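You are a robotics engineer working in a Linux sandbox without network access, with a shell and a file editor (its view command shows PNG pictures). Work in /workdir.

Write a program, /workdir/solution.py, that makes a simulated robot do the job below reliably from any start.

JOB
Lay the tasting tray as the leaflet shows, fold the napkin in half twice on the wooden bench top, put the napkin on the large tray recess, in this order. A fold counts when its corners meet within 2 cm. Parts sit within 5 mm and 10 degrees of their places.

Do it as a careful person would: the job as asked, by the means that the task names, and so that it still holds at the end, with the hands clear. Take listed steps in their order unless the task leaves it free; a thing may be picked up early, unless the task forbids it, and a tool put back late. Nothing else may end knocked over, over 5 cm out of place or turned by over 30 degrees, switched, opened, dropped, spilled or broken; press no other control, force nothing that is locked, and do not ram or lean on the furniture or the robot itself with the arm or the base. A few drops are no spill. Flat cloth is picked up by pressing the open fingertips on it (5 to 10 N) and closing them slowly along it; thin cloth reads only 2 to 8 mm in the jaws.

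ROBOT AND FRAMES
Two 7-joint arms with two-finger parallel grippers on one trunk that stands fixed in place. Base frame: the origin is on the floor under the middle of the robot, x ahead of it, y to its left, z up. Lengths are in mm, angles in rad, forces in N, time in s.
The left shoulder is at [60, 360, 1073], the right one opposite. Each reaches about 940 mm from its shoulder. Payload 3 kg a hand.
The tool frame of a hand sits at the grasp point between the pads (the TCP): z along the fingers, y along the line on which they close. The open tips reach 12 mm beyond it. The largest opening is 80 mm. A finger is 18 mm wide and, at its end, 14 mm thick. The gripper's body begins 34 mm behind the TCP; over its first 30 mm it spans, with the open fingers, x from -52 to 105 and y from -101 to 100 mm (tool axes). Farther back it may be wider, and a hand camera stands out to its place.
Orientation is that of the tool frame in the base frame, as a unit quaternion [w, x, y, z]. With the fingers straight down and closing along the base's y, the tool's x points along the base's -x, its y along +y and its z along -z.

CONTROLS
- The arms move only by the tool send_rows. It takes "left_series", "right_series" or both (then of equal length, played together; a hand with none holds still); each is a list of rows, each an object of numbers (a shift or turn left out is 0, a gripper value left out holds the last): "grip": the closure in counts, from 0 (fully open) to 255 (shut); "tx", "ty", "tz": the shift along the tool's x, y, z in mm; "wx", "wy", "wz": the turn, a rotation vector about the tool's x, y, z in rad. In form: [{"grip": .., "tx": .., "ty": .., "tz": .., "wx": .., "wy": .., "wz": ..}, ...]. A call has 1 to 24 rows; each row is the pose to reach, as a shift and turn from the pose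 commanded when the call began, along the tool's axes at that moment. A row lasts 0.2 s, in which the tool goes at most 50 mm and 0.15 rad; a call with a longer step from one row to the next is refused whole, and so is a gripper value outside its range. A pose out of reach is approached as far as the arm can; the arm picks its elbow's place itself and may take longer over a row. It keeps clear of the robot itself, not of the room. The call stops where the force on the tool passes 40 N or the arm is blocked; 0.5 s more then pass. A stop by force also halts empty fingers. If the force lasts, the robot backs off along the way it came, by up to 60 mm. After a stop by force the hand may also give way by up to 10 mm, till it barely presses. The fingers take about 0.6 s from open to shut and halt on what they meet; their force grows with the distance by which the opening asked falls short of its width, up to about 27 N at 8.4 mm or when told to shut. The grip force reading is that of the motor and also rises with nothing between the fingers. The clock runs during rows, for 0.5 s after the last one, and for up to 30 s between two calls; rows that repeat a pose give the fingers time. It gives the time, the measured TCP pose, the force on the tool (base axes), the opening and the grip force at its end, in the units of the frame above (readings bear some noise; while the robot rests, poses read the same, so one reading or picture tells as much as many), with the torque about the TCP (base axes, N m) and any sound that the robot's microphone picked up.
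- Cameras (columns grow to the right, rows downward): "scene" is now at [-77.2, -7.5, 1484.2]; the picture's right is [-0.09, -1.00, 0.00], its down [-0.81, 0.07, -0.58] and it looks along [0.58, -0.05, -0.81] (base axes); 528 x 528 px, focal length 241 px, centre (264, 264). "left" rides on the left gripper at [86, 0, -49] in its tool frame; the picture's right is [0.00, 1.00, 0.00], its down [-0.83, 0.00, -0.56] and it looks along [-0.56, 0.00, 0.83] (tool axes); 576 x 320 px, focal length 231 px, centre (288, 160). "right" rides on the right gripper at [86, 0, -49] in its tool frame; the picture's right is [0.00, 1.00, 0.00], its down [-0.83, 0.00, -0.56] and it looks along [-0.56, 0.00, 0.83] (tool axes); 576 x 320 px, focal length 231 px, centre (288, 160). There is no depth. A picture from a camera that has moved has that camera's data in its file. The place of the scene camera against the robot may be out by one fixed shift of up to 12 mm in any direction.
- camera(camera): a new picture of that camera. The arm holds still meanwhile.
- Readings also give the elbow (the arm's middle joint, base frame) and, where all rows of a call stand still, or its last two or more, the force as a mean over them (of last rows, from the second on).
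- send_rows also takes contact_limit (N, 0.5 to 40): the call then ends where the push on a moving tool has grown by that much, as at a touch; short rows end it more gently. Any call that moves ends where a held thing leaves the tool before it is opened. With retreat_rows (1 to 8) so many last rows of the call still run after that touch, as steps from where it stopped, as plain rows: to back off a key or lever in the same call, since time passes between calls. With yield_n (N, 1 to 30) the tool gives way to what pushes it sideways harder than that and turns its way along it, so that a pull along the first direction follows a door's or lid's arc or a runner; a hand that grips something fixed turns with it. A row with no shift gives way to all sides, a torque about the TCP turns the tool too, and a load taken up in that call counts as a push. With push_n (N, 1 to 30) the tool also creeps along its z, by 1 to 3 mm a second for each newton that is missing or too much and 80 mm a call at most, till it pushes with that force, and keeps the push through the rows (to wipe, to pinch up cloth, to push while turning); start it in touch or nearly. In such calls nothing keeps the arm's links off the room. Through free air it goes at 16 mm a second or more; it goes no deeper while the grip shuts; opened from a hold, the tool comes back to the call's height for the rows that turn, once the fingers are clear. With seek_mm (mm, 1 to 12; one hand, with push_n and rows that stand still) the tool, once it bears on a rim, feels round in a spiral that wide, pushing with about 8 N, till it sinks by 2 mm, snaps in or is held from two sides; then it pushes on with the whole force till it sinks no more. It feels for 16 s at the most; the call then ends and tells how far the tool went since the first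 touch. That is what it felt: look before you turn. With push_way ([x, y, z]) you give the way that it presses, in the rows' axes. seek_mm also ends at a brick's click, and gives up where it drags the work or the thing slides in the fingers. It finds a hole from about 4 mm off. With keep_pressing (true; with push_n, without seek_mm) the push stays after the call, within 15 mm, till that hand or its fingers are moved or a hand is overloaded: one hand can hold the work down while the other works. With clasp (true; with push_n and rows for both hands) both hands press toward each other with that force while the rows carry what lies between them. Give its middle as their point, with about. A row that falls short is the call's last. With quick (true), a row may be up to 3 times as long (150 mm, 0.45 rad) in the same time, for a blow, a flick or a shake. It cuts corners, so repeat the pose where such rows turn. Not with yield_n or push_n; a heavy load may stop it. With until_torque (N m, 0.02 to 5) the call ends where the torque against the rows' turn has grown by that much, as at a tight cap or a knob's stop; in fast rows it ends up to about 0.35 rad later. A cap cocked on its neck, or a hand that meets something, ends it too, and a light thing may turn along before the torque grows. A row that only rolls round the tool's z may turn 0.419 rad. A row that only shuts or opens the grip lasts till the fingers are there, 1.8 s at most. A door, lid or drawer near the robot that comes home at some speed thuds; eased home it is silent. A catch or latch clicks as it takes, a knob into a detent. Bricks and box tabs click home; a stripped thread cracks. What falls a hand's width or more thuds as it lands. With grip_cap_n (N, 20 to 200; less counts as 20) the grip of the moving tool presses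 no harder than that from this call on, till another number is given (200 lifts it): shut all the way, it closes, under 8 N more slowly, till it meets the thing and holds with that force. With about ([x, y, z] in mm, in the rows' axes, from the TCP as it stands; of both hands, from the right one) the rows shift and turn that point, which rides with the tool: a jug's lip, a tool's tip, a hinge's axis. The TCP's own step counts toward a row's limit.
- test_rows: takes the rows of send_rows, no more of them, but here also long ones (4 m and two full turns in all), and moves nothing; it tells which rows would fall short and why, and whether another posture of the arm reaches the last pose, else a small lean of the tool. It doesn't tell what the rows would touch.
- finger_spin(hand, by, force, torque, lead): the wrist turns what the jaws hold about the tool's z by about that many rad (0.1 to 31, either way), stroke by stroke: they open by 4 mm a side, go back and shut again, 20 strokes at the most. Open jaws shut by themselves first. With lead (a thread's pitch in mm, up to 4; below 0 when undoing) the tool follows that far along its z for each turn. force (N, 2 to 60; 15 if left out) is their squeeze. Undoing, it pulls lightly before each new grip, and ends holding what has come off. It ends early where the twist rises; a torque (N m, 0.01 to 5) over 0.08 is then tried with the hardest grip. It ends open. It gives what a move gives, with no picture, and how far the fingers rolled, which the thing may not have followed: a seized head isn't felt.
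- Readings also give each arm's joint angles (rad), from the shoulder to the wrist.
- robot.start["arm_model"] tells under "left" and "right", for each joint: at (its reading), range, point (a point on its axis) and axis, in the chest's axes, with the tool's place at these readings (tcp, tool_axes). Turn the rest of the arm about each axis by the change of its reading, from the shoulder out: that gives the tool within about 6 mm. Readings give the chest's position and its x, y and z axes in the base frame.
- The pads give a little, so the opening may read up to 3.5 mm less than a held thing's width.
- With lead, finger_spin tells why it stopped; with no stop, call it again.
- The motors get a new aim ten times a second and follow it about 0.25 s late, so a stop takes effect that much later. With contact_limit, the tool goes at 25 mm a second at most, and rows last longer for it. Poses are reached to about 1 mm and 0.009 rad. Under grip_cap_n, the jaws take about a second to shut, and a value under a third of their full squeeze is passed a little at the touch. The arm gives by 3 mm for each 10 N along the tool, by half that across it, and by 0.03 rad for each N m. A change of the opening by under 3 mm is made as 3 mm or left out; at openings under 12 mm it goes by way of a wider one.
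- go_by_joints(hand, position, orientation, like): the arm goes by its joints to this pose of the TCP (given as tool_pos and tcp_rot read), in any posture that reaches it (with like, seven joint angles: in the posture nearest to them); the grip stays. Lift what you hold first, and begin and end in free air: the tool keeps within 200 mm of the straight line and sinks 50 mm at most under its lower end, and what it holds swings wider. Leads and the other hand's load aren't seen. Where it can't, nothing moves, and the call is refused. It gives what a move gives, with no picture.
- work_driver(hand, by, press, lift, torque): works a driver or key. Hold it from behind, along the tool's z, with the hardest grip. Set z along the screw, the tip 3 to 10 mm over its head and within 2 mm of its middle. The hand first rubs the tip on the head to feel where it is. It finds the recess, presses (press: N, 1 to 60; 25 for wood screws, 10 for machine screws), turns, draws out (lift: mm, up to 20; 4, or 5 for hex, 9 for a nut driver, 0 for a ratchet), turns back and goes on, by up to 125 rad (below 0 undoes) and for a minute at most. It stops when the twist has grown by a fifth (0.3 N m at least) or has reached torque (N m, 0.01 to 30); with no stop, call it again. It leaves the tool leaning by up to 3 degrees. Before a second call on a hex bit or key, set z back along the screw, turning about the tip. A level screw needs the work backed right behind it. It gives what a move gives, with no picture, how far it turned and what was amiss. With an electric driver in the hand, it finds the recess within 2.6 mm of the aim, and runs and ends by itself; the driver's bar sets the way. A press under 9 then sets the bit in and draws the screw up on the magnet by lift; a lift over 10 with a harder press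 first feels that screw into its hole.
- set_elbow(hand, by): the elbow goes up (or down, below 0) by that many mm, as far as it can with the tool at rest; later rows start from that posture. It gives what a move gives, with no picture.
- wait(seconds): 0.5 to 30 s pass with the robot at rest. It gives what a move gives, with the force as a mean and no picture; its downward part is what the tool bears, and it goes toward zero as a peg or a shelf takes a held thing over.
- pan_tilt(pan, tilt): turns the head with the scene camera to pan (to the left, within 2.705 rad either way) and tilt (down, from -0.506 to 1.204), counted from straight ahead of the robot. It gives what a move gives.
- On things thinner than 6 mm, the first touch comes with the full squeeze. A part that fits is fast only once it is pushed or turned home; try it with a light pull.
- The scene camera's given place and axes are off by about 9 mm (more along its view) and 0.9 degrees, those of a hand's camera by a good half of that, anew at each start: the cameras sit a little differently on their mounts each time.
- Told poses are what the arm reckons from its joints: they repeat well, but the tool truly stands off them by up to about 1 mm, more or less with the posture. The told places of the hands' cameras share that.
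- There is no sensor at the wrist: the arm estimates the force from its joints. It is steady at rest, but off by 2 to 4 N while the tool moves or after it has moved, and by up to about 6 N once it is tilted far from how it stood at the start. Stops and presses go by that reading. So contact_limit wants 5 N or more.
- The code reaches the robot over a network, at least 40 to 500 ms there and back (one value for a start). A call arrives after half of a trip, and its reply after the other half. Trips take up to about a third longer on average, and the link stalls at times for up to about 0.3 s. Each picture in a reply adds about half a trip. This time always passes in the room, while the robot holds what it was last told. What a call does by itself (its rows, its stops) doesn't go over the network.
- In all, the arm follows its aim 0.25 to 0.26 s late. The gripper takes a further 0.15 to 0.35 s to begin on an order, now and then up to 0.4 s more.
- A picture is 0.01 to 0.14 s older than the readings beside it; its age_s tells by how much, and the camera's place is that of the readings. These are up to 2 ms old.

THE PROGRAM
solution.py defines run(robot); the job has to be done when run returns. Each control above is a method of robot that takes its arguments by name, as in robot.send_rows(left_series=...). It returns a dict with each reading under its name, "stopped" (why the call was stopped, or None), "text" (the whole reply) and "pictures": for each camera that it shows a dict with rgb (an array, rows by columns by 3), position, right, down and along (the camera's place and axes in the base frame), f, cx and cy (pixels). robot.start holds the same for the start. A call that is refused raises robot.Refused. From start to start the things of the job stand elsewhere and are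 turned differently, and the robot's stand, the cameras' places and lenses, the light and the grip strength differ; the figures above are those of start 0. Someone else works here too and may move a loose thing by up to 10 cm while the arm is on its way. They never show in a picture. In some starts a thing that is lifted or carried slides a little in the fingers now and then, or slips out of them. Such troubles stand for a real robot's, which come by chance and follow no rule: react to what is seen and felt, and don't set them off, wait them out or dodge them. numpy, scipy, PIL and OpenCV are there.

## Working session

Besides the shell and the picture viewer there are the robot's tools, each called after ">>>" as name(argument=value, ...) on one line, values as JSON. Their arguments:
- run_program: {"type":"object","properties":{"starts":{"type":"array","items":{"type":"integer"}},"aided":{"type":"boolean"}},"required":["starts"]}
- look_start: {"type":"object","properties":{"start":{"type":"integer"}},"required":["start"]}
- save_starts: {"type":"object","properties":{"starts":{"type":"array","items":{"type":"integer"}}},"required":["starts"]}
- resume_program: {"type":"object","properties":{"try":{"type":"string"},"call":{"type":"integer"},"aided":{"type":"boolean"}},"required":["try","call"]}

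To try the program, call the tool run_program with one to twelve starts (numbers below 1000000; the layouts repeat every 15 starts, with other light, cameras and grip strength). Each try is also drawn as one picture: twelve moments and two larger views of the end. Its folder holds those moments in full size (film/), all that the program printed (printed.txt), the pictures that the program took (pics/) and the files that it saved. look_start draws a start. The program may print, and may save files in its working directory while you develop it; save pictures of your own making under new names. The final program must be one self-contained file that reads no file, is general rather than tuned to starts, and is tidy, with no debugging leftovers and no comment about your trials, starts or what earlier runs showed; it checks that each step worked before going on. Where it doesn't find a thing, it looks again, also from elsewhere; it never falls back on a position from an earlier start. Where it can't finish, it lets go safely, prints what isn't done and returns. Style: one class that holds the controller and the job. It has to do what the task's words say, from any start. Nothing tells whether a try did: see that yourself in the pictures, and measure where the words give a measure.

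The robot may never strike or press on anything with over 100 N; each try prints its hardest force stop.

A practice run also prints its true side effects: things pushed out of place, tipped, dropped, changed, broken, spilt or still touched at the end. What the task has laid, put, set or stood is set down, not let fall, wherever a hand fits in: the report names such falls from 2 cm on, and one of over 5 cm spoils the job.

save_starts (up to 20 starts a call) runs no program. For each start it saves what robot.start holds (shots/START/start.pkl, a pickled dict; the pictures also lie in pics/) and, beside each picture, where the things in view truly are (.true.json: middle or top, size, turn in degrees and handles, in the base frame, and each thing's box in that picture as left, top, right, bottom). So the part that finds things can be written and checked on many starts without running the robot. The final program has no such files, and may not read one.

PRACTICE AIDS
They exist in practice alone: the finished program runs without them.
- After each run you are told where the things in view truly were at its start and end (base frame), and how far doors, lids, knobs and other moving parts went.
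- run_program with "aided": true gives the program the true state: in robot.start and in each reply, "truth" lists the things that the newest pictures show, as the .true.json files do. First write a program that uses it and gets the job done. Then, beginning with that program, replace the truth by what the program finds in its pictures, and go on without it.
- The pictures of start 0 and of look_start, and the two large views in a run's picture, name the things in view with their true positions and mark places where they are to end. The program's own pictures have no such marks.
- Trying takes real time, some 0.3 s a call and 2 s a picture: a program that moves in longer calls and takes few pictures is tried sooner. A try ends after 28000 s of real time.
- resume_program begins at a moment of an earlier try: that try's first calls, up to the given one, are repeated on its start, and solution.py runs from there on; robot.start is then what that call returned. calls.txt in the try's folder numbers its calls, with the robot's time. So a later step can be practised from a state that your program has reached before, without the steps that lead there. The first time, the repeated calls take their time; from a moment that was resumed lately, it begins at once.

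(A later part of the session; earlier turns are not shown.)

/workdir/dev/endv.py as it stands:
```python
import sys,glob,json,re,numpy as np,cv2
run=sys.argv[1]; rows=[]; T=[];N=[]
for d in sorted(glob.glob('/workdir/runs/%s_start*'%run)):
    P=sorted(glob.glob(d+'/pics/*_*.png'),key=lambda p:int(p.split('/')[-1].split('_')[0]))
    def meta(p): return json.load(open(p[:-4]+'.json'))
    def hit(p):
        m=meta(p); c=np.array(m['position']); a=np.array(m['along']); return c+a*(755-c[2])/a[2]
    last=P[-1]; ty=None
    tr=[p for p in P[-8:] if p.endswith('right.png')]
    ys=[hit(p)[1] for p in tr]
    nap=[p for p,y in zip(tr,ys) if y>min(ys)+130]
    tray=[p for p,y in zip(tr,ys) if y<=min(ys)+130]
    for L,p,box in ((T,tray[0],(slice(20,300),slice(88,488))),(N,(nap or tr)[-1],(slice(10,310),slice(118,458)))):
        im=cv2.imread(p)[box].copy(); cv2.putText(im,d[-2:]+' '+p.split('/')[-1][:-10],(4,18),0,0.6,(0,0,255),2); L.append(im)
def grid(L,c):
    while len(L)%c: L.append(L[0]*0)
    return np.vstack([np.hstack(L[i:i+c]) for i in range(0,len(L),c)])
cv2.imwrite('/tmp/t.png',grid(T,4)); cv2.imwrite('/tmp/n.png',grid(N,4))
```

>>> run_program(starts=[72,73,74,75,76,77,78,79,80,81,82,83])

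```text
start 72: the program ran to its end; ended at 1045 s after 513 calls; force stops 0; side effects: none; picture: runs/074_start72/film.png
truly, at the start (base frame, mm): tasting tray middle [814.0, -221.0, 747.0], turned -87.0 degrees; flavour card middle [586.0, 122.0, 773.0], turned -93.0 degrees; iced petit four middle [596.0, -189.0, 763.0], turned 152.0 degrees; iced petit four middle [615.0, -117.0, 764.0], turned 109.0 degrees; iced petit four middle [638.0, -262.0, 763.0], turned -178.0 degrees; iced petit four middle [677.0, 73.0, 757.0], turned -145.0 degrees; cake fork middle [611.0, -383.0, 746.0], turned -3.0 degrees; cake fork middle [663.0, -387.0, 746.0], turned 3.0 degrees; napkin middle [821.0, 174.0, 753.0], its own corners [[807.0, 261.0, 742.0], [799.0, 169.0, 741.0], [849.0, 37.0, 741.0], [896.0, 237.0, 741.0]], 29% lying open; wooden bench top top [874.0, 320.0, 740.0], turned -90.0 degrees; large tray recess top [809.0, -119.0, 749.0], turned -87.0 degrees; clothes peg middle [642.0, 345.0, 748.0], turned -10.0 degrees; sample plate middle [613.0, -146.0, 743.0], turned -87.0 degrees
truly, at the end (base frame, mm): tasting tray middle [814.0, -221.0, 747.0], turned -87.0 degrees; flavour card middle [899.0, -315.0, 782.0], turned -87.0 degrees; iced petit four middle [830.0, -263.0, 766.0], turned -87.0 degrees; iced petit four middle [833.0, -329.0, 767.0], turned -87.0 degrees; iced petit four middle [759.0, -267.0, 766.0], turned 3.0 degrees; iced petit four middle [764.0, -332.0, 766.0], turned 93.0 degrees; cake fork middle [802.0, -381.0, 755.0], turned -86.0 degrees; cake fork middle [803.0, -415.0, 755.0], turned -86.0 degrees; napkin middle [809.0, -116.0, 752.0], its own corners [[729.0, -43.0, 750.0], [732.0, -46.0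, 752.0], [731.0, -47.0, 755.0], [729.0, -47.0, 750.0]], 25% lying open; wooden bench top top [874.0, 320.0, 740.0], turned -90.0 degrees; large tray recess top [809.0, -119.0, 749.0], turned -87.0 degrees; clothes peg middle [642.0, 345.0, 748.0], turned -10.0 degrees

start 73: the program ran to its end; ended at 1056 s after 575 calls; force stops 0; side effects: none; picture: runs/074_start73/film.png
truly, at the start (base frame, mm): tasting tray middle [823.0, -244.0, 747.0], turned -87.0 degrees; flavour card middle [622.0, 136.0, 773.0], turned -87.0 degrees; iced petit four middle [598.0, -51.0, 763.0], turned 70.0 degrees; iced petit four middle [684.0, 110.0, 758.0], turned -48.0 degrees; iced petit four middle [650.0, -261.0, 763.0], turned 79.0 degrees; iced petit four middle [647.0, -119.0, 763.0], turned -26.0 degrees; cake fork middle [560.0, -189.0, 746.0], turned 180.0 degrees; cake fork middle [610.0, -376.0, 746.0], turned 153.0 degrees; napkin middle [808.0, 211.0, 757.0], its own corners [[813.0, 298.0, 742.0], [771.0, 222.0, 741.0], [844.0, 76.0, 741.0], [897.0, 252.0, 741.0]], 26% lying open; wooden bench top top [874.0, 320.0, 740.0], turned -90.0 degrees; large tray recess top [817.0, -142.0, 749.0], turned -87.0 degrees; clothes peg middle [642.0, 345.0, 748.0], turned -10.0 degrees; sample plate middle [627.0, -145.0, 743.0], turned -90.0 degrees
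truly, at the end (base frame, mm): tasting tray middle [823.0, -245.0, 747.0], turned -87.0 degrees; flavour card middle [907.0, -340.0, 782.0], turned -87.0 degrees; iced petit four middle [838.0, -286.0, 766.0], turned -176.0 degrees; iced petit four middle [840.0, -352.0, 767.0], turned 3.0 degrees; iced petit four middle [768.0, -290.0, 766.0], turned -177.0 degrees; iced petit four middle [771.0, -355.0, 766.0], turned -176.0 degrees; cake fork middle [811.0, -405.0, 755.0], turned -87.0 degrees; cake fork middle [813.0, -439.0, 755.0], turned -86.0 degrees; napkin middle [817.0, -140.0, 752.0], its own corners [[738.0, -74.0, 752.0], [743.0, -68.0, 752.0], [742.0, -75.0, 754.0], [740.0, -70.0, 752.0]], 26% lying open; wooden bench top top [874.0, 320.0, 740.0], turned -90.0 degrees; large tray recess top [817.0, -143.0, 749.0], turned -87.0 degrees; clothes peg middle [642.0, 345.0, 748.0], turned -10.0 degrees
Trying again, as the raspberry did not get to its place in the fingers.
Trying again, as the raspberry did not get to its place in the fingers.
Trying again, as the fork did not get to its place in the fingers.

start 74: the program ran to its end; ended at 4713 s after 2226 calls; force stops 4, the hardest at 40 N; side effects: tas plate tipped; tas plate on the floor; picture: runs/074_start74/film.png
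truly, at the start (base frame, mm): tasting tray middle [822.0, -214.0, 747.0], turned -91.0 degrees; flavour card middle [611.0, 154.0, 773.0], turned -65.0 degrees; iced petit four middle [639.0, -12.0, 763.0], turned 83.0 degrees; iced petit four middle [681.0, 148.0, 758.0], turned -133.0 degrees; iced petit four middle [632.0, -202.0, 763.0], turned -91.0 degrees; iced petit four middle [627.0, -99.0, 763.0], turned -96.0 degrees; cake fork middle [665.0, -389.0, 746.0], turned 13.0 degrees; cake fork middle [602.0, -406.0, 746.0], turned -169.0 degrees; napkin middle [806.0, 206.0, 757.0], its own corners [[786.0, 296.0, 742.0], [765.0, 223.0, 741.0], [828.0, 71.0, 741.0], [899.0, 263.0, 741.0]], 31% lying open; wooden bench top top [874.0, 320.0, 740.0], turned -90.0 degrees; large tray recess top [824.0, -112.0, 749.0], turned -91.0 degrees; clothes peg middle [642.0, 345.0, 748.0], turned -10.0 degrees; sample plate middle [624.0, -137.0, 743.0], turned -94.0 degrees
truly, at the end (base frame, mm): tasting tray middle [605.0, -141.0, 747.0], turned -115.0 degrees; flavour card middle [634.0, -263.0, 782.0], turned -115.0 degrees; iced petit four middle [598.0, -183.0, 766.0], turned -25.0 degrees; iced petit four middle [570.0, -243.0, 767.0], turned 155.0 degrees; iced petit four middle [536.0, -154.0, 766.0], turned -115.0 degrees; iced petit four middle [508.0, -214.0, 766.0], turned -115.0 degrees; cake fork middle [505.0, -306.0, 755.0], turned -115.0 degrees; cake fork middle [519.0, -275.0, 755.0], turned -115.0 degrees; napkin middle [777.0, -15.0, 756.0], its own corners [[729.0, -28.0, 769.0], [652.0, 104.0, 748.0], [831.0, 72.0, 744.0], [767.0, -187.0, 741.0]], 35% lying open; wooden bench top top [874.0, 320.0, 740.0], turned -90.0 degrees; large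 tray recess top [648.0, -49.0, 749.0], turned -115.0 degrees; clothes peg middle [642.0, 345.0, 748.0], turned -10.0 degrees
Trying again, as the pinch at a corner caught nothing.
Trying again, as the pinch at the napkin's edge caught nothing.
Trying again, as the pinch at the napkin's edge caught nothing.
Trying again, as the napkin slipped out of the fingers.
Trying again, as the pinch at the napkin's edge caught more than its top layer.
Trying again, as the pinch at the napkin's edge caught nothing.
Trying again, as the pinch at the napkin's edge caught nothing.
Trying again, as the pinch at the napkin's edge caught more than its top layer.
Trying again, as the pinch at the napkin's edge caught nothing.
Trying again, as the pinch at the napkin's edge caught nothing.
  return _methods._mean(a, axis=axis, dtype=dtype,
  ret = ret.dtype.type(ret / rcount)
Trying again, as the napkin could not be slid to the bench's edge.
Trying again, as a hand was stopped on its way to the napkin.
Trying again, as the pinch at a corner caught nothing.
Trying again, as a hand was stopped on its way to the napkin.
Trying again, as the napkin slipped out of the fingers.
Trying again, as the pinch at the napkin's rim caught nothing.
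Trying again, as the pinch at the napkin's rim caught nothing.
Trying again, as the pinch at a corner caught nothing.
Trying again, as the napkin slipped out of the fingers.
Trying again, as the pinch at a corner caught nothing.
Trying again, as the pinch at a corner caught nothing.
Not done, as the napkin could not be folded: fold the napkin and put it in the large recess; see that the tray is still as it was laid.

start 75: the program ran to its end; ended at 1213 s after 598 calls; force stops 0; side effects: none; picture: runs/074_start75/film.png
truly, at the start (base frame, mm): tasting tray middle [801.0, -197.0, 747.0], turned -90.0 degrees; flavour card middle [612.0, 190.0, 773.0], turned -82.0 degrees; iced petit four middle [612.0, -120.0, 763.0], turned -117.0 degrees; iced petit four middle [702.0, 166.0, 758.0], turned -60.0 degrees; iced petit four middle [612.0, -214.0, 763.0], turned 45.0 degrees; iced petit four middle [671.0, 90.0, 761.0], turned -90.0 degrees; cake fork middle [572.0, -365.0, 746.0], turned 0.0 degrees; cake fork middle [639.0, -364.0, 746.0], turned 15.0 degrees; napkin middle [824.0, 244.0, 758.0], its own corners [[816.0, 341.0, 741.0], [766.0, 269.0, 741.0], [832.0, 112.0, 741.0], [937.0, 290.0, 741.0]], 35% lying open; wooden bench top top [874.0, 370.0, 740.0], turned -90.0 degrees; large tray recess top [802.0, -95.0, 749.0], turned -90.0 degrees; sample plate middle [635.0, -82.0, 743.0], turned -90.0 degrees; clothes peg middle [642.0, 395.0, 748.0], turned -10.0 degrees
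truly, at the end (base frame, mm): tasting tray middle [801.0, -198.0, 747.0], turned -90.0 degrees; flavour card middle [880.0, -299.0, 782.0], turned -90.0 degrees; iced petit four middle [814.0, -240.0, 766.0], turned -179.0 degrees; iced petit four middle [814.0, -307.0, 767.0], turned 0.0 degrees; iced petit four middle [743.0, -239.0, 766.0], turned 0.0 degrees; iced petit four middle [743.0, -306.0, 766.0], turned 0.0 degrees; cake fork middle [778.0, -357.0, 755.0], turned -90.0 degrees; cake fork middle [778.0, -390.0, 755.0], turned -90.0 degrees; napkin middle [799.0, -97.0, 753.0], its own corners [[726.0, -16.0, 752.0], [725.0, -17.0, 752.0], [734.0, -15.0, 753.0], [737.0, -22.0, 758.0]], 25% lying open; wooden bench top top [874.0, 370.0, 740.0], turned -90.0 degrees; large tray recess top [802.0, -96.0, 749.0], turned -90.0 degrees; clothes peg middle [643.0, 398.0, 748.0], turned -9.0 degrees
Trying again, as the pinch at the napkin's edge caught more than its top layer.

start 76: the program ran to its end; ended at 1444 s after 705 calls; force stops 0; side effects: none; picture: runs/074_start76/film.png
truly, at the start (base frame, mm): tasting tray middle [841.0, -161.0, 747.0], turned -91.0 degrees; flavour card middle [689.0, 194.0, 773.0], turned -77.0 degrees; iced petit four middle [628.0, -146.0, 763.0], turned 91.0 degrees; iced petit four middle [603.0, 19.0, 761.0], turned -89.0 degrees; iced petit four middle [671.0, -231.0, 763.0], turned 85.0 degrees; iced petit four middle [628.0, -49.0, 763.0], turned 78.0 degrees; cake fork middle [594.0, -339.0, 746.0], turned 163.0 degrees; cake fork middle [692.0, -365.0, 746.0], turned 1.0 degrees; napkin middle [769.0, 231.0, 757.0], its own corners [[746.0, 321.0, 742.0], [732.0, 242.0, 749.0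], [831.0, 117.0, 741.0], [781.0, 278.0, 761.0]], 25% lying open; wooden bench top top [874.0, 370.0, 740.0], turned -90.0 degrees; large tray recess top [843.0, -59.0, 749.0], turned -91.0 degrees; sample plate middle [654.0, -90.0, 743.0], turned -91.0 degrees; clothes peg middle [642.0, 395.0, 748.0], turned -10.0 degrees
truly, at the end (base frame, mm): tasting tray middle [841.0, -161.0, 747.0], turned -91.0 degrees; flavour card middle [918.0, -261.0, 782.0], turned -91.0 degrees; iced petit four middle [852.0, -205.0, 766.0], turned 89.0 degrees; iced petit four middle [852.0, -272.0, 767.0], turned 179.0 degrees; iced petit four middle [782.0, -203.0, 766.0], turned 89.0 degrees; iced petit four middle [782.0, -269.0, 766.0], turned 89.0 degrees; cake fork middle [817.0, -321.0, 755.0], turned -93.0 degrees; cake fork middle [817.0, -355.0, 755.0], turned -91.0 degrees; napkin middle [844.0, -59.0, 752.0], its own corners [[771.0, 14.0, 756.0], [772.0, 19.0, 750.0], [774.0, 21.0, 753.0], [771.0, 16.0, 754.0]], 25% lying open; wooden bench top top [874.0, 370.0, 740.0], turned -90.0 degrees; large tray recess top [843.0, -59.0, 749.0], turned -91.0 degrees; clothes peg middle [643.0, 397.0, 748.0], turned -11.0 degrees
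Trying again, as the pinch at the napkin's edge caught more than its top layer.

start 77: the program ran to its end; ended at 2158 s after 1034 calls; force stops 2, the hardest at 40 N; side effects: none; picture: runs/074_start77/film.png
truly, at the start (base frame, mm): tasting tray middle [806.0, -196.0, 747.0], turned -92.0 degrees; flavour card middle [628.0, 268.0, 773.0], turned -88.0 degrees; iced petit four middle [627.0, 34.0, 763.0], turned 53.0 degrees; iced petit four middle [581.0, -42.0, 762.0], turned 166.0 degrees; iced petit four middle [648.0, -63.0, 763.0], turned -3.0 degrees; iced petit four middle [712.0, 153.0, 757.0], turned 164.0 degrees; cake fork middle [584.0, -343.0, 746.0], turned -7.0 degrees; cake fork middle [638.0, -362.0, 746.0], turned 2.0 degrees; napkin middle [815.0, 249.0, 760.0], its own corners [[804.0, 341.0, 742.0], [786.0, 246.0, 741.0], [837.0, 108.0, 741.0], [888.0, 300.0, 741.0]], 25% lying open; wooden bench top top [874.0, 370.0, 740.0], turned -90.0 degrees; large tray recess top [809.0, -95.0, 749.0], turned -92.0 degrees; sample plate middle [626.0, -105.0, 743.0], turned -92.0 degrees; clothes peg middle [642.0, 395.0, 748.0], turned -10.0 degrees
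truly, at the end (base frame, mm): tasting tray middle [805.0, -198.0, 747.0], turned -92.0 degrees; flavour card middle [880.0, -302.0, 782.0], turned -92.0 degrees; iced petit four middle [816.0, -241.0, 766.0], turned -2.0 degrees; iced petit four middle [813.0, -307.0, 767.0], turned -2.0 degrees; iced petit four middle [746.0, -239.0, 766.0], turned -2.0 degrees; iced petit four middle [743.0, -304.0, 766.0], turned 88.0 degrees; cake fork middle [776.0, -355.0, 755.0], turned -92.0 degrees; cake fork middle [774.0, -388.0, 755.0], turned -92.0 degrees; napkin middle [807.0, -95.0, 753.0], its own corners [[733.0, -22.0, 757.0], [740.0, -16.0, 753.0], [741.0, -17.0, 761.0], [746.0, -34.0, 753.0]], 25% lying open; wooden bench top top [874.0, 370.0, 740.0], turned -90.0 degrees; large tray recess top [808.0, -96.0, 749.0], turned -92.0 degrees; clothes peg middle [642.0, 395.0, 748.0], turned -10.0 degrees
Trying again, as the pinch at a corner caught nothing.

start 78: the program ran to its end; ended at 1061 s after 570 calls; force stops 0; side effects: none; picture: runs/074_start78/film.png
truly, at the start (base frame, mm): tasting tray middle [814.0, -215.0, 747.0], turned -92.0 degrees; flavour card middle [618.0, 234.0, 773.0], turned -113.0 degrees; iced petit four middle [654.0, 50.0, 763.0], turned 81.0 degrees; iced petit four middle [741.0, 73.0, 758.0], turned 92.0 degrees; iced petit four middle [649.0, -227.0, 763.0], turned -15.0 degrees; iced petit four middle [580.0, -170.0, 761.0], turned -64.0 degrees; cake fork middle [614.0, -368.0, 746.0], turned 1.0 degrees; cake fork middle [648.0, -345.0, 746.0], turned 0.0 degrees; napkin middle [816.0, 236.0, 756.0], its own corners [[796.0, 327.0, 741.0], [765.0, 253.0, 741.0], [818.0, 108.0, 741.0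], [924.0, 283.0, 741.0]], 36% lying open; wooden bench top top [874.0, 370.0, 740.0], turned -90.0 degrees; large tray recess top [818.0, -113.0, 749.0], turned -92.0 degrees; sample plate middle [634.0, -103.0, 743.0], turned -94.0 degrees; clothes peg middle [642.0, 395.0, 748.0], turned -10.0 degrees
truly, at the end (base frame, mm): tasting tray middle [814.0, -217.0, 747.0], turned -92.0 degrees; flavour card middle [890.0, -318.0, 782.0], turned -92.0 degrees; iced petit four middle [825.0, -259.0, 766.0], turned -2.0 degrees; iced petit four middle [823.0, -325.0, 767.0], turned 88.0 degrees; iced petit four middle [755.0, -258.0, 766.0], turned -92.0 degrees; iced petit four middle [753.0, -324.0, 766.0], turned -92.0 degrees; cake fork middle [787.0, -375.0, 755.0], turned -92.0 degrees; cake fork middle [786.0, -410.0, 755.0], turned -92.0 degrees; napkin middle [822.0, -113.0, 753.0], its own corners [[743.0, -35.0, 750.0], [746.0, -35.0, 753.0], [742.0, -51.0, 753.0], [767.0, -31.0, 750.0]], 26% lying open; wooden bench top top [874.0, 370.0, 740.0], turned -90.0 degrees; large tray recess top [818.0, -115.0, 749.0], turned -92.0 degrees; clothes peg middle [642.0, 395.0, 748.0], turned -10.0 degrees
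Trying again, as the card did not get to its place in the fingers.
Trying again, as the card did not get to its place in the fingers.

start 79: the program ran to its end; ended at 1458 s after 638 calls; force stops 1, the hardest at 40 N; side effects: none; picture: runs/074_start79/film.png
truly, at the start (base frame, mm): tasting tray middle [800.0, -234.0, 747.0], turned -87.0 degrees; flavour card middle [593.0, 83.0, 773.0], turned -107.0 degrees; iced petit four middle [627.0, -184.0, 763.0], turned -86.0 degrees; iced petit four middle [728.0, 38.0, 758.0], turned -138.0 degrees; iced petit four middle [600.0, -265.0, 763.0], turned -76.0 degrees; iced petit four middle [575.0, -31.0, 761.0], turned -74.0 degrees; cake fork middle [597.0, -411.0, 746.0], turned 11.0 degrees; cake fork middle [645.0, -391.0, 746.0], turned 6.0 degrees; napkin middle [822.0, 156.0, 758.0], its own corners [[801.0, 248.0, 741.0], [767.0, 168.0, 741.0], [824.0, -15.0, 741.0], [858.0, 207.0, 743.0]], 31% lying open; wooden bench top top [874.0, 320.0, 740.0], turned -90.0 degrees; large tray recess top [794.0, -133.0, 749.0], turned -87.0 degrees; clothes peg middle [642.0, 345.0, 748.0], turned -10.0 degrees; sample plate middle [627.0, -145.0, 743.0], turned -90.0 degrees
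truly, at the end (base frame, mm): tasting tray middle [798.0, -236.0, 747.0], turned -87.0 degrees; flavour card middle [882.0, -332.0, 782.0], turned -87.0 degrees; iced petit four middle [813.0, -279.0, 766.0], turned 93.0 degrees; iced petit four middle [817.0, -344.0, 767.0], turned -87.0 degrees; iced petit four middle [744.0, -282.0, 766.0], turned 93.0 degrees; iced petit four middle [747.0, -348.0, 766.0], turned -177.0 degrees; cake fork middle [785.0, -397.0, 755.0], turned -87.0 degrees; cake fork middle [787.0, -430.0, 755.0], turned -87.0 degrees; napkin middle [789.0, -133.0, 753.0], its own corners [[716.0, -65.0, 757.0], [705.0, -67.0, 750.0], [703.0, -70.0, 756.0], [714.0, -62.0, 757.0]], 26% lying open; wooden bench top top [874.0, 320.0, 740.0], turned -90.0 degrees; large tray recess top [792.0, -135.0, 749.0], turned -87.0 degrees; clothes peg middle [642.0, 346.0, 748.0], turned -9.0 degrees
Trying again, as the pinch at the napkin's rim caught nothing.

start 80: the program ran to its end; ended at 1116 s after 574 calls; force stops 0; side effects: none; picture: runs/074_start80/film.png
truly, at the start (base frame, mm): tasting tray middle [815.0, -287.0, 747.0], turned -87.0 degrees; flavour card middle [618.0, 69.0, 773.0], turned -102.0 degrees; iced petit four middle [654.0, -252.0, 763.0], turned 78.0 degrees; iced petit four middle [626.0, -328.0, 764.0], turned -173.0 degrees; iced petit four middle [673.0, 92.0, 757.0], turned 168.0 degrees; iced petit four middle [585.0, -136.0, 762.0], turned -9.0 degrees; cake fork middle [563.0, -325.0, 746.0], turned 177.0 degrees; cake fork middle [659.0, -440.0, 746.0], turned 4.0 degrees; napkin middle [812.0, 108.0, 758.0], its own corners [[796.0, 202.0, 742.0], [768.0, 112.0, 741.0], [843.0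, -27.0, 741.0], [853.0, 147.0, 745.0]], 27% lying open; wooden bench top top [874.0, 270.0, 740.0], turned -90.0 degrees; large tray recess top [811.0, -185.0, 749.0], turned -87.0 degrees; sample plate middle [627.0, -195.0, 743.0], turned -90.0 degrees; clothes peg middle [642.0, 295.0, 748.0], turned -10.0 degrees
truly, at the end (base frame, mm): tasting tray middle [815.0, -287.0, 747.0], turned -87.0 degrees; flavour card middle [898.0, -383.0, 782.0], turned -87.0 degrees; iced petit four middle [829.0, -330.0, 766.0], turned -178.0 degrees; iced petit four middle [832.0, -395.0, 767.0], turned 3.0 degrees; iced petit four middle [758.0, -333.0, 766.0], turned 2.0 degrees; iced petit four middle [761.0, -399.0, 766.0], turned -177.0 degrees; cake fork middle [799.0, -447.0, 755.0], turned -87.0 degrees; cake fork middle [802.0, -481.0, 755.0], turned -87.0 degrees; napkin middle [809.0, -185.0, 752.0], its own corners [[731.0, -111.0, 755.0], [731.0, -113.0, 756.0], [734.0, -110.0, 757.0], [734.0, -120.0, 755.0]], 26% lying open; wooden bench top top [874.0, 270.0, 740.0], turned -90.0 degrees; large tray recess top [810.0, -186.0, 749.0], turned -87.0 degrees; sample plate middle [627.0, -195.0, 743.0], turned -90.0 degrees; clothes peg middle [642.0, 295.0, 748.0], turned -10.0 degrees

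start 81: the program ran to its end; ended at 1216 s after 537 calls; force stops 0; side effects: none; picture: runs/074_start81/film.png
truly, at the start (base frame, mm): tasting tray middle [818.0, -194.0, 747.0], turned -90.0 degrees; flavour card middle [628.0, 164.0, 773.0], turned -91.0 degrees; iced petit four middle [685.0, 113.0, 757.0], turned -142.0 degrees; iced petit four middle [586.0, -43.0, 762.0], turned -171.0 degrees; iced petit four middle [621.0, -229.0, 763.0], turned -170.0 degrees; iced petit four middle [681.0, 244.0, 757.0], turned 95.0 degrees; cake fork middle [586.0, -365.0, 746.0], turned -161.0 degrees; cake fork middle [663.0, -347.0, 746.0], turned -3.0 degrees; napkin middle [826.0, 265.0, 759.0], its own corners [[808.0, 359.0, 741.0], [784.0, 275.0, 741.0], [862.0, 129.0, 741.0], [912.0, 313.0, 741.0]], 25% lying open; wooden bench top top [874.0, 370.0, 740.0], turned -90.0 degrees; large tray recess top [818.0, -92.0, 749.0], turned -90.0 degrees; sample plate middle [634.0, -106.0, 743.0], turned -86.0 degrees; clothes peg middle [642.0, 395.0, 748.0], turned -10.0 degrees
truly, at the end (base frame, mm): tasting tray middle [818.0, -195.0, 747.0], turned -90.0 degrees; flavour card middle [897.0, -296.0, 782.0], turned -90.0 degrees; iced petit four middle [829.0, -238.0, 766.0], turned 91.0 degrees; iced petit four middle [830.0, -303.0, 767.0], turned 90.0 degrees; iced petit four middle [760.0, -239.0, 766.0], turned 91.0 degrees; iced petit four middle [759.0, -305.0, 766.0], turned 90.0 degrees; cake fork middle [796.0, -389.0, 755.0], turned -90.0 degrees; cake fork middle [796.0, -354.0, 755.0], turned -90.0 degrees; napkin middle [819.0, -92.0, 752.0], its own corners [[742.0, -13.0, 752.0], [747.0, -22.0, 754.0],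 [746.0, -21.0, 755.0], [745.0, -15.0, 750.0]], 25% lying open; wooden bench top top [874.0, 370.0, 740.0], turned -90.0 degrees; large tray recess top [818.0, -93.0, 749.0], turned -90.0 degrees; clothes peg middle [642.0, 396.0, 748.0], turned -8.0 degrees

start 82: the program ran to its end; ended at 900 s after 471 calls; force stops 0; side effects: none; picture: runs/074_start82/film.png
truly, at the start (base frame, mm): tasting tray middle [794.0, -166.0, 747.0], turned -90.0 degrees; flavour card middle [689.0, 221.0, 773.0], turned -78.0 degrees; iced petit four middle [616.0, -33.0, 763.0], turned -145.0 degrees; iced petit four middle [582.0, 67.0, 762.0], turned -64.0 degrees; iced petit four middle [627.0, -160.0, 763.0], turned -86.0 degrees; iced petit four middle [726.0, 132.0, 757.0], turned -85.0 degrees; cake fork middle [601.0, -288.0, 746.0], turned 2.0 degrees; cake fork middle [645.0, -303.0, 746.0], turned -1.0 degrees; napkin middle [819.0, 261.0, 756.0], its own corners [[786.0, 373.0, 741.0], [776.0, 286.0, 741.0], [840.0, 144.0, 741.0], [935.0, 329.0, 741.0]], 37% lying open; wooden bench top top [874.0, 420.0, 740.0], turned -90.0 degrees; large tray recess top [794.0, -64.0, 749.0], turned -90.0 degrees; sample plate middle [626.0, -44.0, 743.0], turned -89.0 degrees; clothes peg middle [642.0, 445.0, 748.0], turned -10.0 degrees
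truly, at the end (base frame, mm): tasting tray middle [794.0, -167.0, 747.0], turned -90.0 degrees; flavour card middle [872.0, -268.0, 782.0], turned -90.0 degrees; iced petit four middle [806.0, -210.0, 766.0], turned 180.0 degrees; iced petit four middle [806.0, -277.0, 767.0], turned -90.0 degrees; iced petit four middle [736.0, -211.0, 766.0], turned -91.0 degrees; iced petit four middle [737.0, -276.0, 766.0], turned -180.0 degrees; cake fork middle [771.0, -324.0, 755.0], turned -90.0 degrees; cake fork middle [771.0, -360.0, 755.0], turned -90.0 degrees; napkin middle [795.0, -65.0, 753.0], its own corners [[721.0, 13.0, 752.0], [718.0, 10.0, 752.0], [724.0, 12.0, 754.0], [721.0, 9.0, 750.0]], 25% lying open; wooden bench top top [874.0, 420.0, 740.0], turned -90.0 degrees; large tray recess top [794.0, -65.0, 749.0], turned -90.0 degrees; clothes peg middle [642.0, 445.0, 748.0], turned -10.0 degrees

start 83: the program ran to its end; ended at 2606 s after 1061 calls; force stops 0; side effects: none; picture: runs/074_start83/film.png
truly, at the start (base frame, mm): tasting tray middle [808.0, -216.0, 747.0], turned -89.0 degrees; flavour card middle [621.0, 130.0, 773.0], turned -114.0 degrees; iced petit four middle [597.0, 26.0, 763.0], turned -76.0 degrees; iced petit four middle [692.0, 211.0, 758.0], turned -57.0 degrees; iced petit four middle [608.0, -232.0, 763.0], turned 130.0 degrees; iced petit four middle [617.0, -124.0, 763.0], turned -164.0 degrees; cake fork middle [601.0, -367.0, 746.0], turned 8.0 degrees; cake fork middle [655.0, -343.0, 746.0], turned -1.0 degrees; napkin middle [818.0, 254.0, 755.0], its own corners [[824.0, 342.0, 742.0], [795.0, 259.0, 741.0], [839.0, 111.0, 742.0], [912.0, 282.0, 741.0]], 26% lying open; wooden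 bench top top [874.0, 370.0, 740.0], turned -90.0 degrees; large tray recess top [806.0, -114.0, 749.0], turned -89.0 degrees; sample plate middle [624.0, -100.0, 743.0], turned -87.0 degrees; clothes peg middle [642.0, 395.0, 748.0], turned -10.0 degrees
truly, at the end (base frame, mm): tasting tray middle [807.0, -216.0, 747.0], turned -89.0 degrees; flavour card middle [887.0, -315.0, 782.0], turned -89.0 degrees; iced petit four middle [820.0, -259.0, 766.0], turned -179.0 degrees; iced petit four middle [822.0, -325.0, 767.0], turned -179.0 degrees; iced petit four middle [751.0, -260.0, 766.0], turned -89.0 degrees; iced petit four middle [751.0, -325.0, 766.0], turned 1.0 degrees; cake fork middle [787.0, -376.0, 755.0], turned -89.0 degrees; cake fork middle [786.0, -409.0, 755.0], turned -89.0 degrees; napkin middle [806.0, -116.0, 753.0], its own corners [[729.0, -35.0, 755.0], [730.0, -42.0, 762.0], [732.0, -48.0, 750.0], [732.0, -47.0, 752.0]], 26% lying open; wooden bench top top [874.0, 370.0, 740.0], turned -90.0 degrees; large tray recess top [806.0, -114.0, 749.0], turned -89.0 degrees; clothes peg middle [642.0, 398.0, 748.0], turned -8.0 degrees
Trying again, as the napkin slipped out of the fingers.
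Trying again, as the napkin slipped out of the fingers.
```

```bash
cd /workdir/dev; python3 - <<'E'
import numpy as np
from scipy.spatial.distance import pdist
# start: tray(x,y,yaw), recess, napkin middle, corners, card, cakes, forks
R={72:((814,-221,-87),(809,-119),(809,-116),[[729,-43,750],[732,-46,752],[731,-47,755],[729,-47,750]],[(899,-315),(830,-263),(833,-329),(759,-267),(764,-332),(802,-381),(803,-415)]),
73:((823,-245,-87),(817,-143),(817,-140),[[738,-74,752],[743,-68,752],[742,-75,754],[740,-70,752]],[(907,-340),(838,-286),(840,-352),(768,-290),(771,-355),(811,-405),(813,-439)]),
75:((801,-198,-90),(802,-96),(799,-97),[[726,-16,752],[725,-17,752],[734,-15,753],[737,-22,758]],[(880,-299),(814,-240),(814,-307),(743,-239),(743,-306),(778,-357),(778,-390)]),
76:((841,-161,-91),(843,-59),(844,-59),[[771,14,756],[772,19,750],[774,21,753],[771,16,754]],[(918,-261),(852,-205),(852,-272),(782,-203),(782,-269),(817,-321),(817,-355)]),
77:((805,-198,-92),(808,-96),(807,-95),[[733,-22,757],[740,-16,753],[741,-17,761],[746,-34,753]],[(880,-302),(816,-241),(813,-307),(746,-239),(743,-304),(776,-355),(774,-388)]),
78:((814,-217,-92),(818,-115),(822,-113),[[743,-35,750],[746,-35,753],[742,-51,753],[767,-31,750]],[(890,-318),(825,-259),(823,-325),(755,-258),(753,-324),(787,-375),(786,-410)]),
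79:((798,-236,-87),(792,-135),(789,-133),[[716,-65,757],[705,-67,750],[703,-70,756],[714,-62,757]],[(882,-332),(813,-279),(817,-344),(744,-282),(747,-348),(785,-397),(787,-430)]),
80:((815,-287,-87),(810,-186),(809,-185),[[731,-111,755],[731,-113,756],[734,-110,757],[734,-120,755]],[(898,-383),(829,-330),(832,-395),(758,-333),(761,-399),(799,-447),(802,-481)]),
81:((818,-195,-90),(818,-93),(819,-92),[[742,-13,752],[747,-22,754],[746,-21,755],[745,-15,750]],[(897,-296),(829,-238),(830,-303),(760,-239),(759,-305),(796,-354),(796,-389)]),
82:((794,-167,-90),(794,-65),(795,-65),[[721,13,752],[718,10,752],[724,12,754],[721,9,750]],[(872,-268),(806,-210),(806,-277),(736,-211),(737,-276),(771,-324),(771,-360)]),
83:((807,-216,-89),(806,-114),(806,-116),[[729,-35,755],[730,-42,762],[732,-48,750],[732,-47,752]],[(887,-315),(820,-259),(822,-325),(751,-260),(751,-325),(787,-376),(786,-409)])}
H=np.array([(78.2,-100.1),(12,-43),(12,-109.1),(-58.1,-43),(-58.1,-109.1),(-22,-159.2),(-22,-193.3)])
for s,(t,r,n,c,p) in R.items():
    a=np.radians(t[2]+90); M=np.array([[np.cos(a),-np.sin(a)],[np.sin(a),np.cos(a)]])
    print(s,'corners %.1f'%pdist(np.array(c,float)).max(),'centre %.1f'%np.linalg.norm(np.subtract(r,n)),'parts %.1f'%np.linalg.norm(H@M.T+t[:2]-np.array(p),axis=1).max())
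E
timeout 60 python3 endv.py 074; ls ../runs/074_start74/film; ls ../runs/074_start74/pics | wc -l
```

```text
72 corners 6.7 centre 3.0 parts 2.5
73 corners 7.8 centre 3.0 parts 2.0
75 corners 14.3 centre 3.2 parts 2.0
76 corners 8.2 centre 1.0 parts 1.9
77 corners 19.4 centre 1.4 parts 3.3
78 corners 32.2 centre 4.5 parts 2.2
79 corners 14.0 centre 3.6 parts 1.8
80 corners 10.2 centre 1.4 parts 2.4
81 corners 10.5 centre 1.4 parts 1.3
82 corners 6.6 centre 1.0 parts 2.4
83 corners 14.2 centre 2.0 parts 2.5
00_0s.png
01_103s.png
02_215s.png
03_511s.png
04_783s.png
05_1188s.png
06_1620s.png
07_2347s.png
08_2744s.png
09_3378s.png
10_3941s.png
11_4713s.png
506
```

View /workdir/runs/074_start74/film.png

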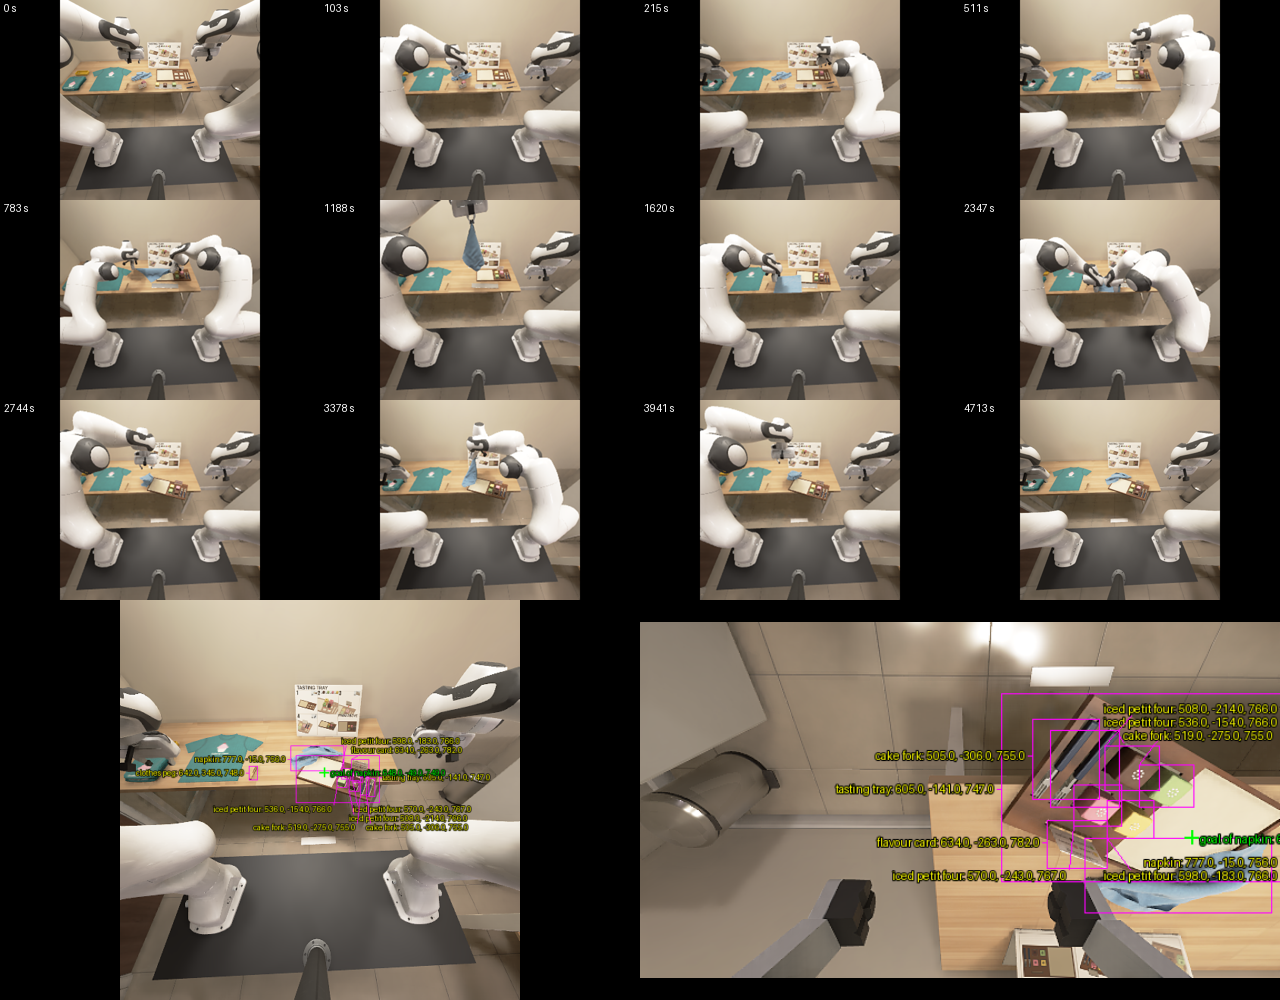

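View /tmp/t.png

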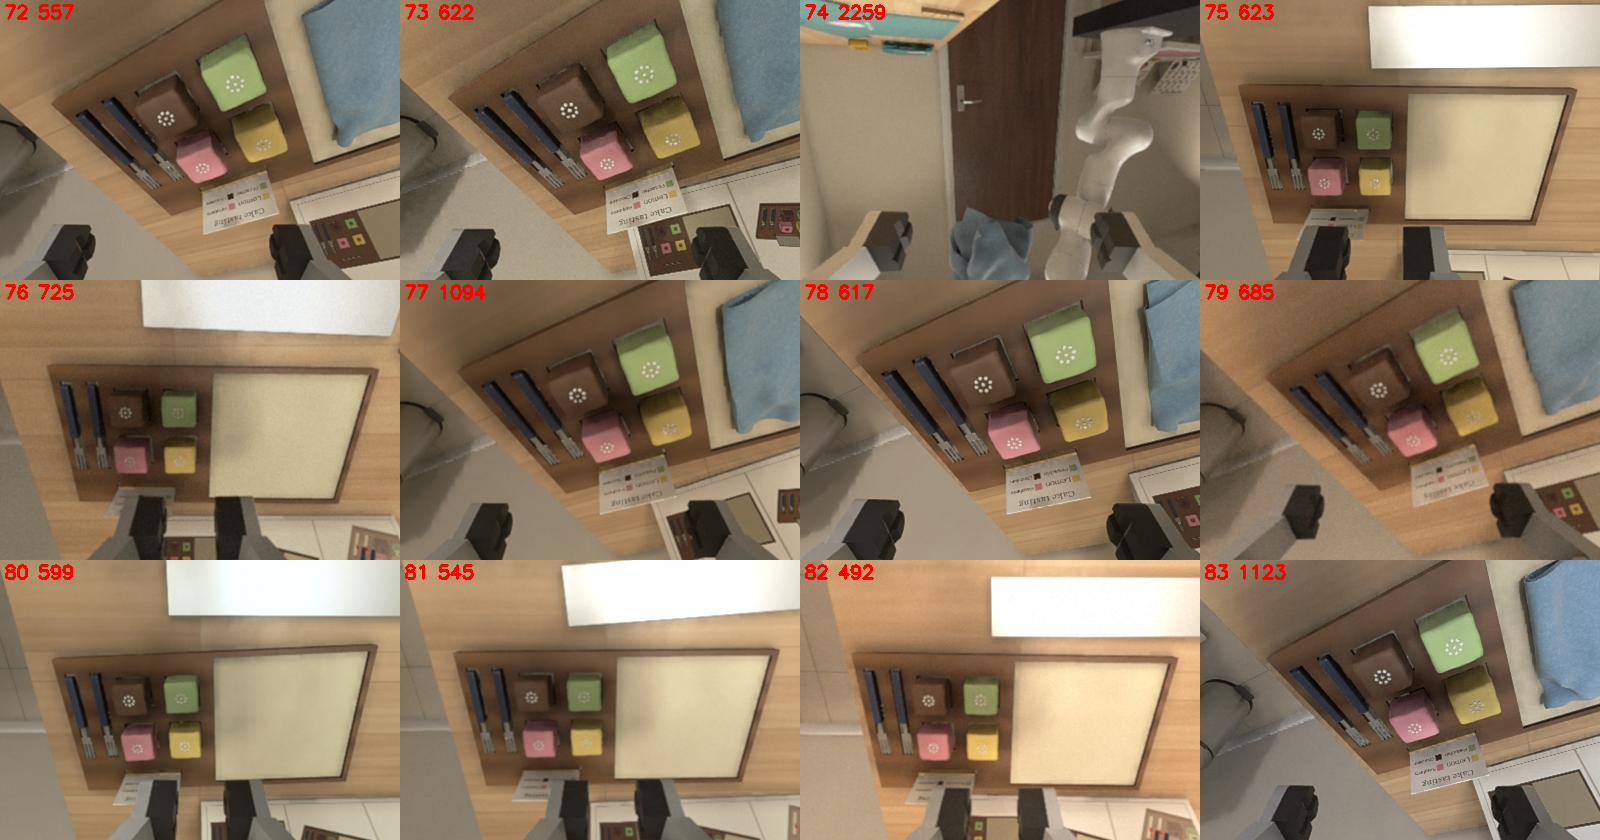

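View /tmp/n.png

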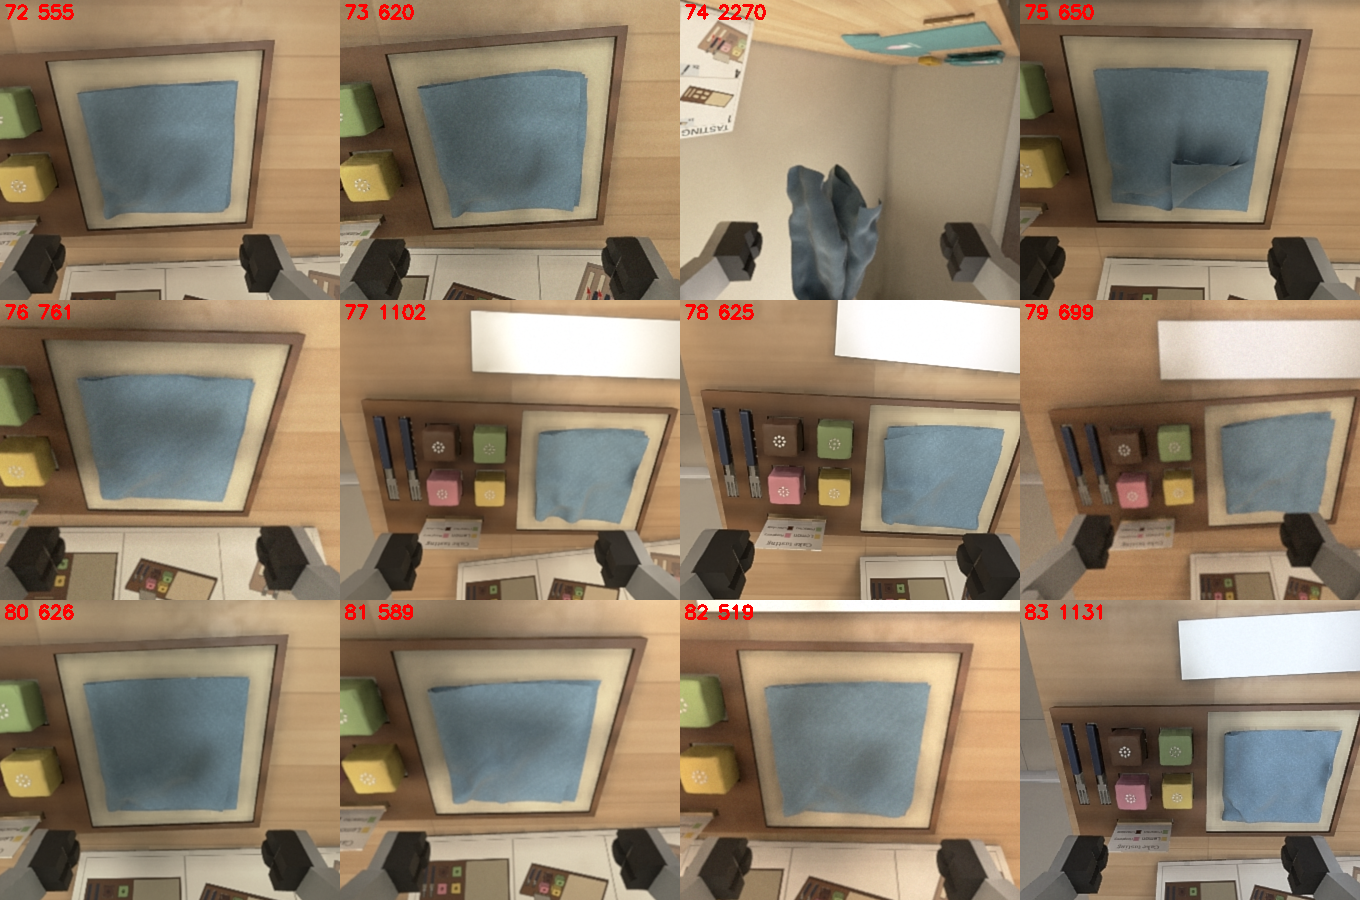

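```bash
cd /workdir/dev; sed -n '/def survey_bench/,/^    def [a-z_]*(.*/p' p6_cloth.py; grep -n "def as_view" -A22 p2_vision.py; grep -n "def calibrate" -A44 p5_lay.py; ls ../runs/074_start74/pics | sed -n '110,150p' | tr '\n' ' '; awk '$2>505 && $2<620 && $4=="camera"' ../runs/074_start74/calls.txt | tr '\n' ';'; grep -h " lane " ../runs/0[5-7]*/log.txt | awk '{print $4,$5}' | sort -n | tr '\n' ' '
```

```text
3:    def as_view(self, hand, picture, tool, gap):
4-        """A hand camera's picture with all that is needed to measure in it."""
5-        rgb = np.asarray(picture["rgb"], np.float32)[..., :3]
6-        view = Record(hand=hand, rgb=rgb, smooth=cv2.GaussianBlur(rgb, (0, 0), 0.7), tool=tool, gap=gap,
7-                      place=np.array(picture["position"], float), f=float(picture["f"]),
8-                      axes=Rotation.from_matrix(np.array([picture[k] for k in ("right", "down", "along")]).T).as_matrix(),
9-                      centre=np.array([picture["cx"], picture["cy"]], float) - 0.5)
10-        view.clear = self.clear_of_fingers(view)
11-        return view
12-
13-    def shoot(self, hand):
14-        picture = self.robot.camera(camera=hand)["pictures"][hand]
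15-        return self.as_view(hand, picture, self.pose(hand), self.gap(hand))
16-
17-    def camera_pose(self, view, mount=None):
18-        """Where the camera truly is: its told pose corrected by the measured error of its mount."""
19-        mount = self.mount[view.hand] if mount is None else mount
20-        return view.place + view.axes @ mount[:3], view.axes @ cv2.Rodrigues(np.radians(mount[3:]))[0]
21-
22-    def project(self, view, points, mount=None):
23-        place, axes = self.camera_pose(view, mount)
24-        local = (np.asarray(points, float) - place) @ axes
25-        return view.centre + view.f * local[..., :2] / np.maximum(local[..., 2:], 1.0)
3:    def calibrate(self):
4-        """Finds the tray and measures on it how the two hand cameras sit on their mounts."""
5-        self.take_turn("right")
6-        hollows = list(self.HOLLOWS)
7-        found = []
8-        for camera in ((630, -220, 1070), (600, -60, 1070), (640, -400, 1070), (560, -220, 1120)):
9-            rot = self.facing(0, -15)
10-            if self.travel("right", np.array(camera) - rot @ self.CAMERA_IN_TOOL, rot):
11-                view = self.shoot("right")
12-                found += [(*self.search_tray(view, height), view) for height in (720, 750, 780)]
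13-                if max(match for _, match, _ in found) > 0.62:
14-                    break
15-        tray, match, view = max(found, key=lambda entry: entry[1], default=(None, 0, None))
16-        if match < 0.45:
17-            raise self.Trouble("the tray is not in sight")
18-        views = [view]
19-        tray, _ = self.fit_tray(views, tray, hollows, "right", (8, 4))
20-        for spot, distance, yaw, pitch in (((-50, -90), 210, 0, -15), ((-20, -90), 200, 80, 0),
21-                                           ((-20, -90), 190, 0, 5), ((-20, -90), 200, -80, 0)):
22-            view = self.look_at("right", self.from_tray((*spot, 0), tray), distance, yaw, pitch, (0, 10, 20))
23-            if view is not None:
24-                views.append(view)
25-                tray, _ = self.fit_tray(views, tray, hollows, "right", (10, 5, 3))
26-        tray, share = self.fit_tray(views, tray, hollows, "right", (4, 2), pads=True)
27-        if share < 0.7:
28-            raise self.Trouble("the tray could not be measured")
29-        self.tray = tray
30-        self.learn_wood(views[0])
31-        self.take_turn("left")
32-        others = []
33-        for spot, distance, yaw, pitch in (((-60, 330), 340, 0, -15), ((-30, 150), 290, -30, 12),
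34-                                           ((-40, 170), 230, -70, 10)):
35-            view = self.look_at("left", self.from_tray((*spot, 0)), distance, yaw, pitch, (0, 8, 16, 24))
36-            if view is not None:
37-                others.append(view)
38-                self.fit_tray(views + others, tray, hollows, "left", (10, 6, 3))
39-        if not others:
40-            raise self.Trouble("the left hand cannot look at the tray")
41-        self.fit_tray(views + others, tray, hollows, "left", (4, 2), pads=True)
42-        self.learn_wood(others[0])
43-        for view in views + others:
44-            view.clear = self.clear_of_fingers(view)
45-        return [views[0], others[0]]
46-
47-    def free_hollows(self):
1426_left.png 1428_left.json 1428_left.png 143_right.json 143_right.png 1440_right.json 1440_right.png 1442_right.json 1442_right.png 1445_right.json 1445_right.png 1450_right.json 1450_right.png 1452_right.json 1452_right.png 1454_right.json 1454_right.png 1472_left.json 1472_left.png 147_right.json 147_right.png 1493_left.json 1493_left.png 1503_left.json 1503_left.png 1518_left.json 1518_left.png 1520_left.json 1520_left.png 152_right.json 152_right.png 1532_right.json 1532_right.png 1534_right.json 1534_right.png 1536_right.json 1536_right.png 1541_right.json 1541_right.png 1543_right.json 1543_right.png 304 505.4 s camera;306 507.8 s camera;312 517.7 s camera;314 519.3 s camera;317 522.2 s camera;330 555.1 s camera;332 558.2 s camera;334 560.5 s camera;352 603.0 s camera;362 619.8 s camera;113. ] 114.] -0.0 114.] -0.0 114.] -0.0 161.] -0.0 161.] -0.3 162.] -0.0 163.] -0.0 163.] -0.0 163.] -0.0 163.] -0.3 164. ] 164.] -0.0 164.] -0.0 164.] -0.0 164.] -0.0 165.] 0.2 166. ] 194.8] [550.4 205.6] [549.7 212. ] 212. ] 212. ] 212. ] 212.] 0.4 213. ] 213.]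 -0.0 213.] -0.0 213.] -0.0 213.] -0.0 213.] -0.0 213.] -0.0 214. ] 214. ] 214. ] 214. ] 214. ] 214.] -0.0 214.] -0.0 214.] -0.0 214.] -0.0 214.] -0.0 214.] -0.0 215.] -0.0 215.] -0.0 215.] -0.0 216. ] 216.] -0.5 225.3] [549.5 231.6] [551.7 257.2] [490.7 262. ] 263. ] 263. ] 263.] -0.0 264.] -0.0 264.] -0.0 277.] -0.0 
```

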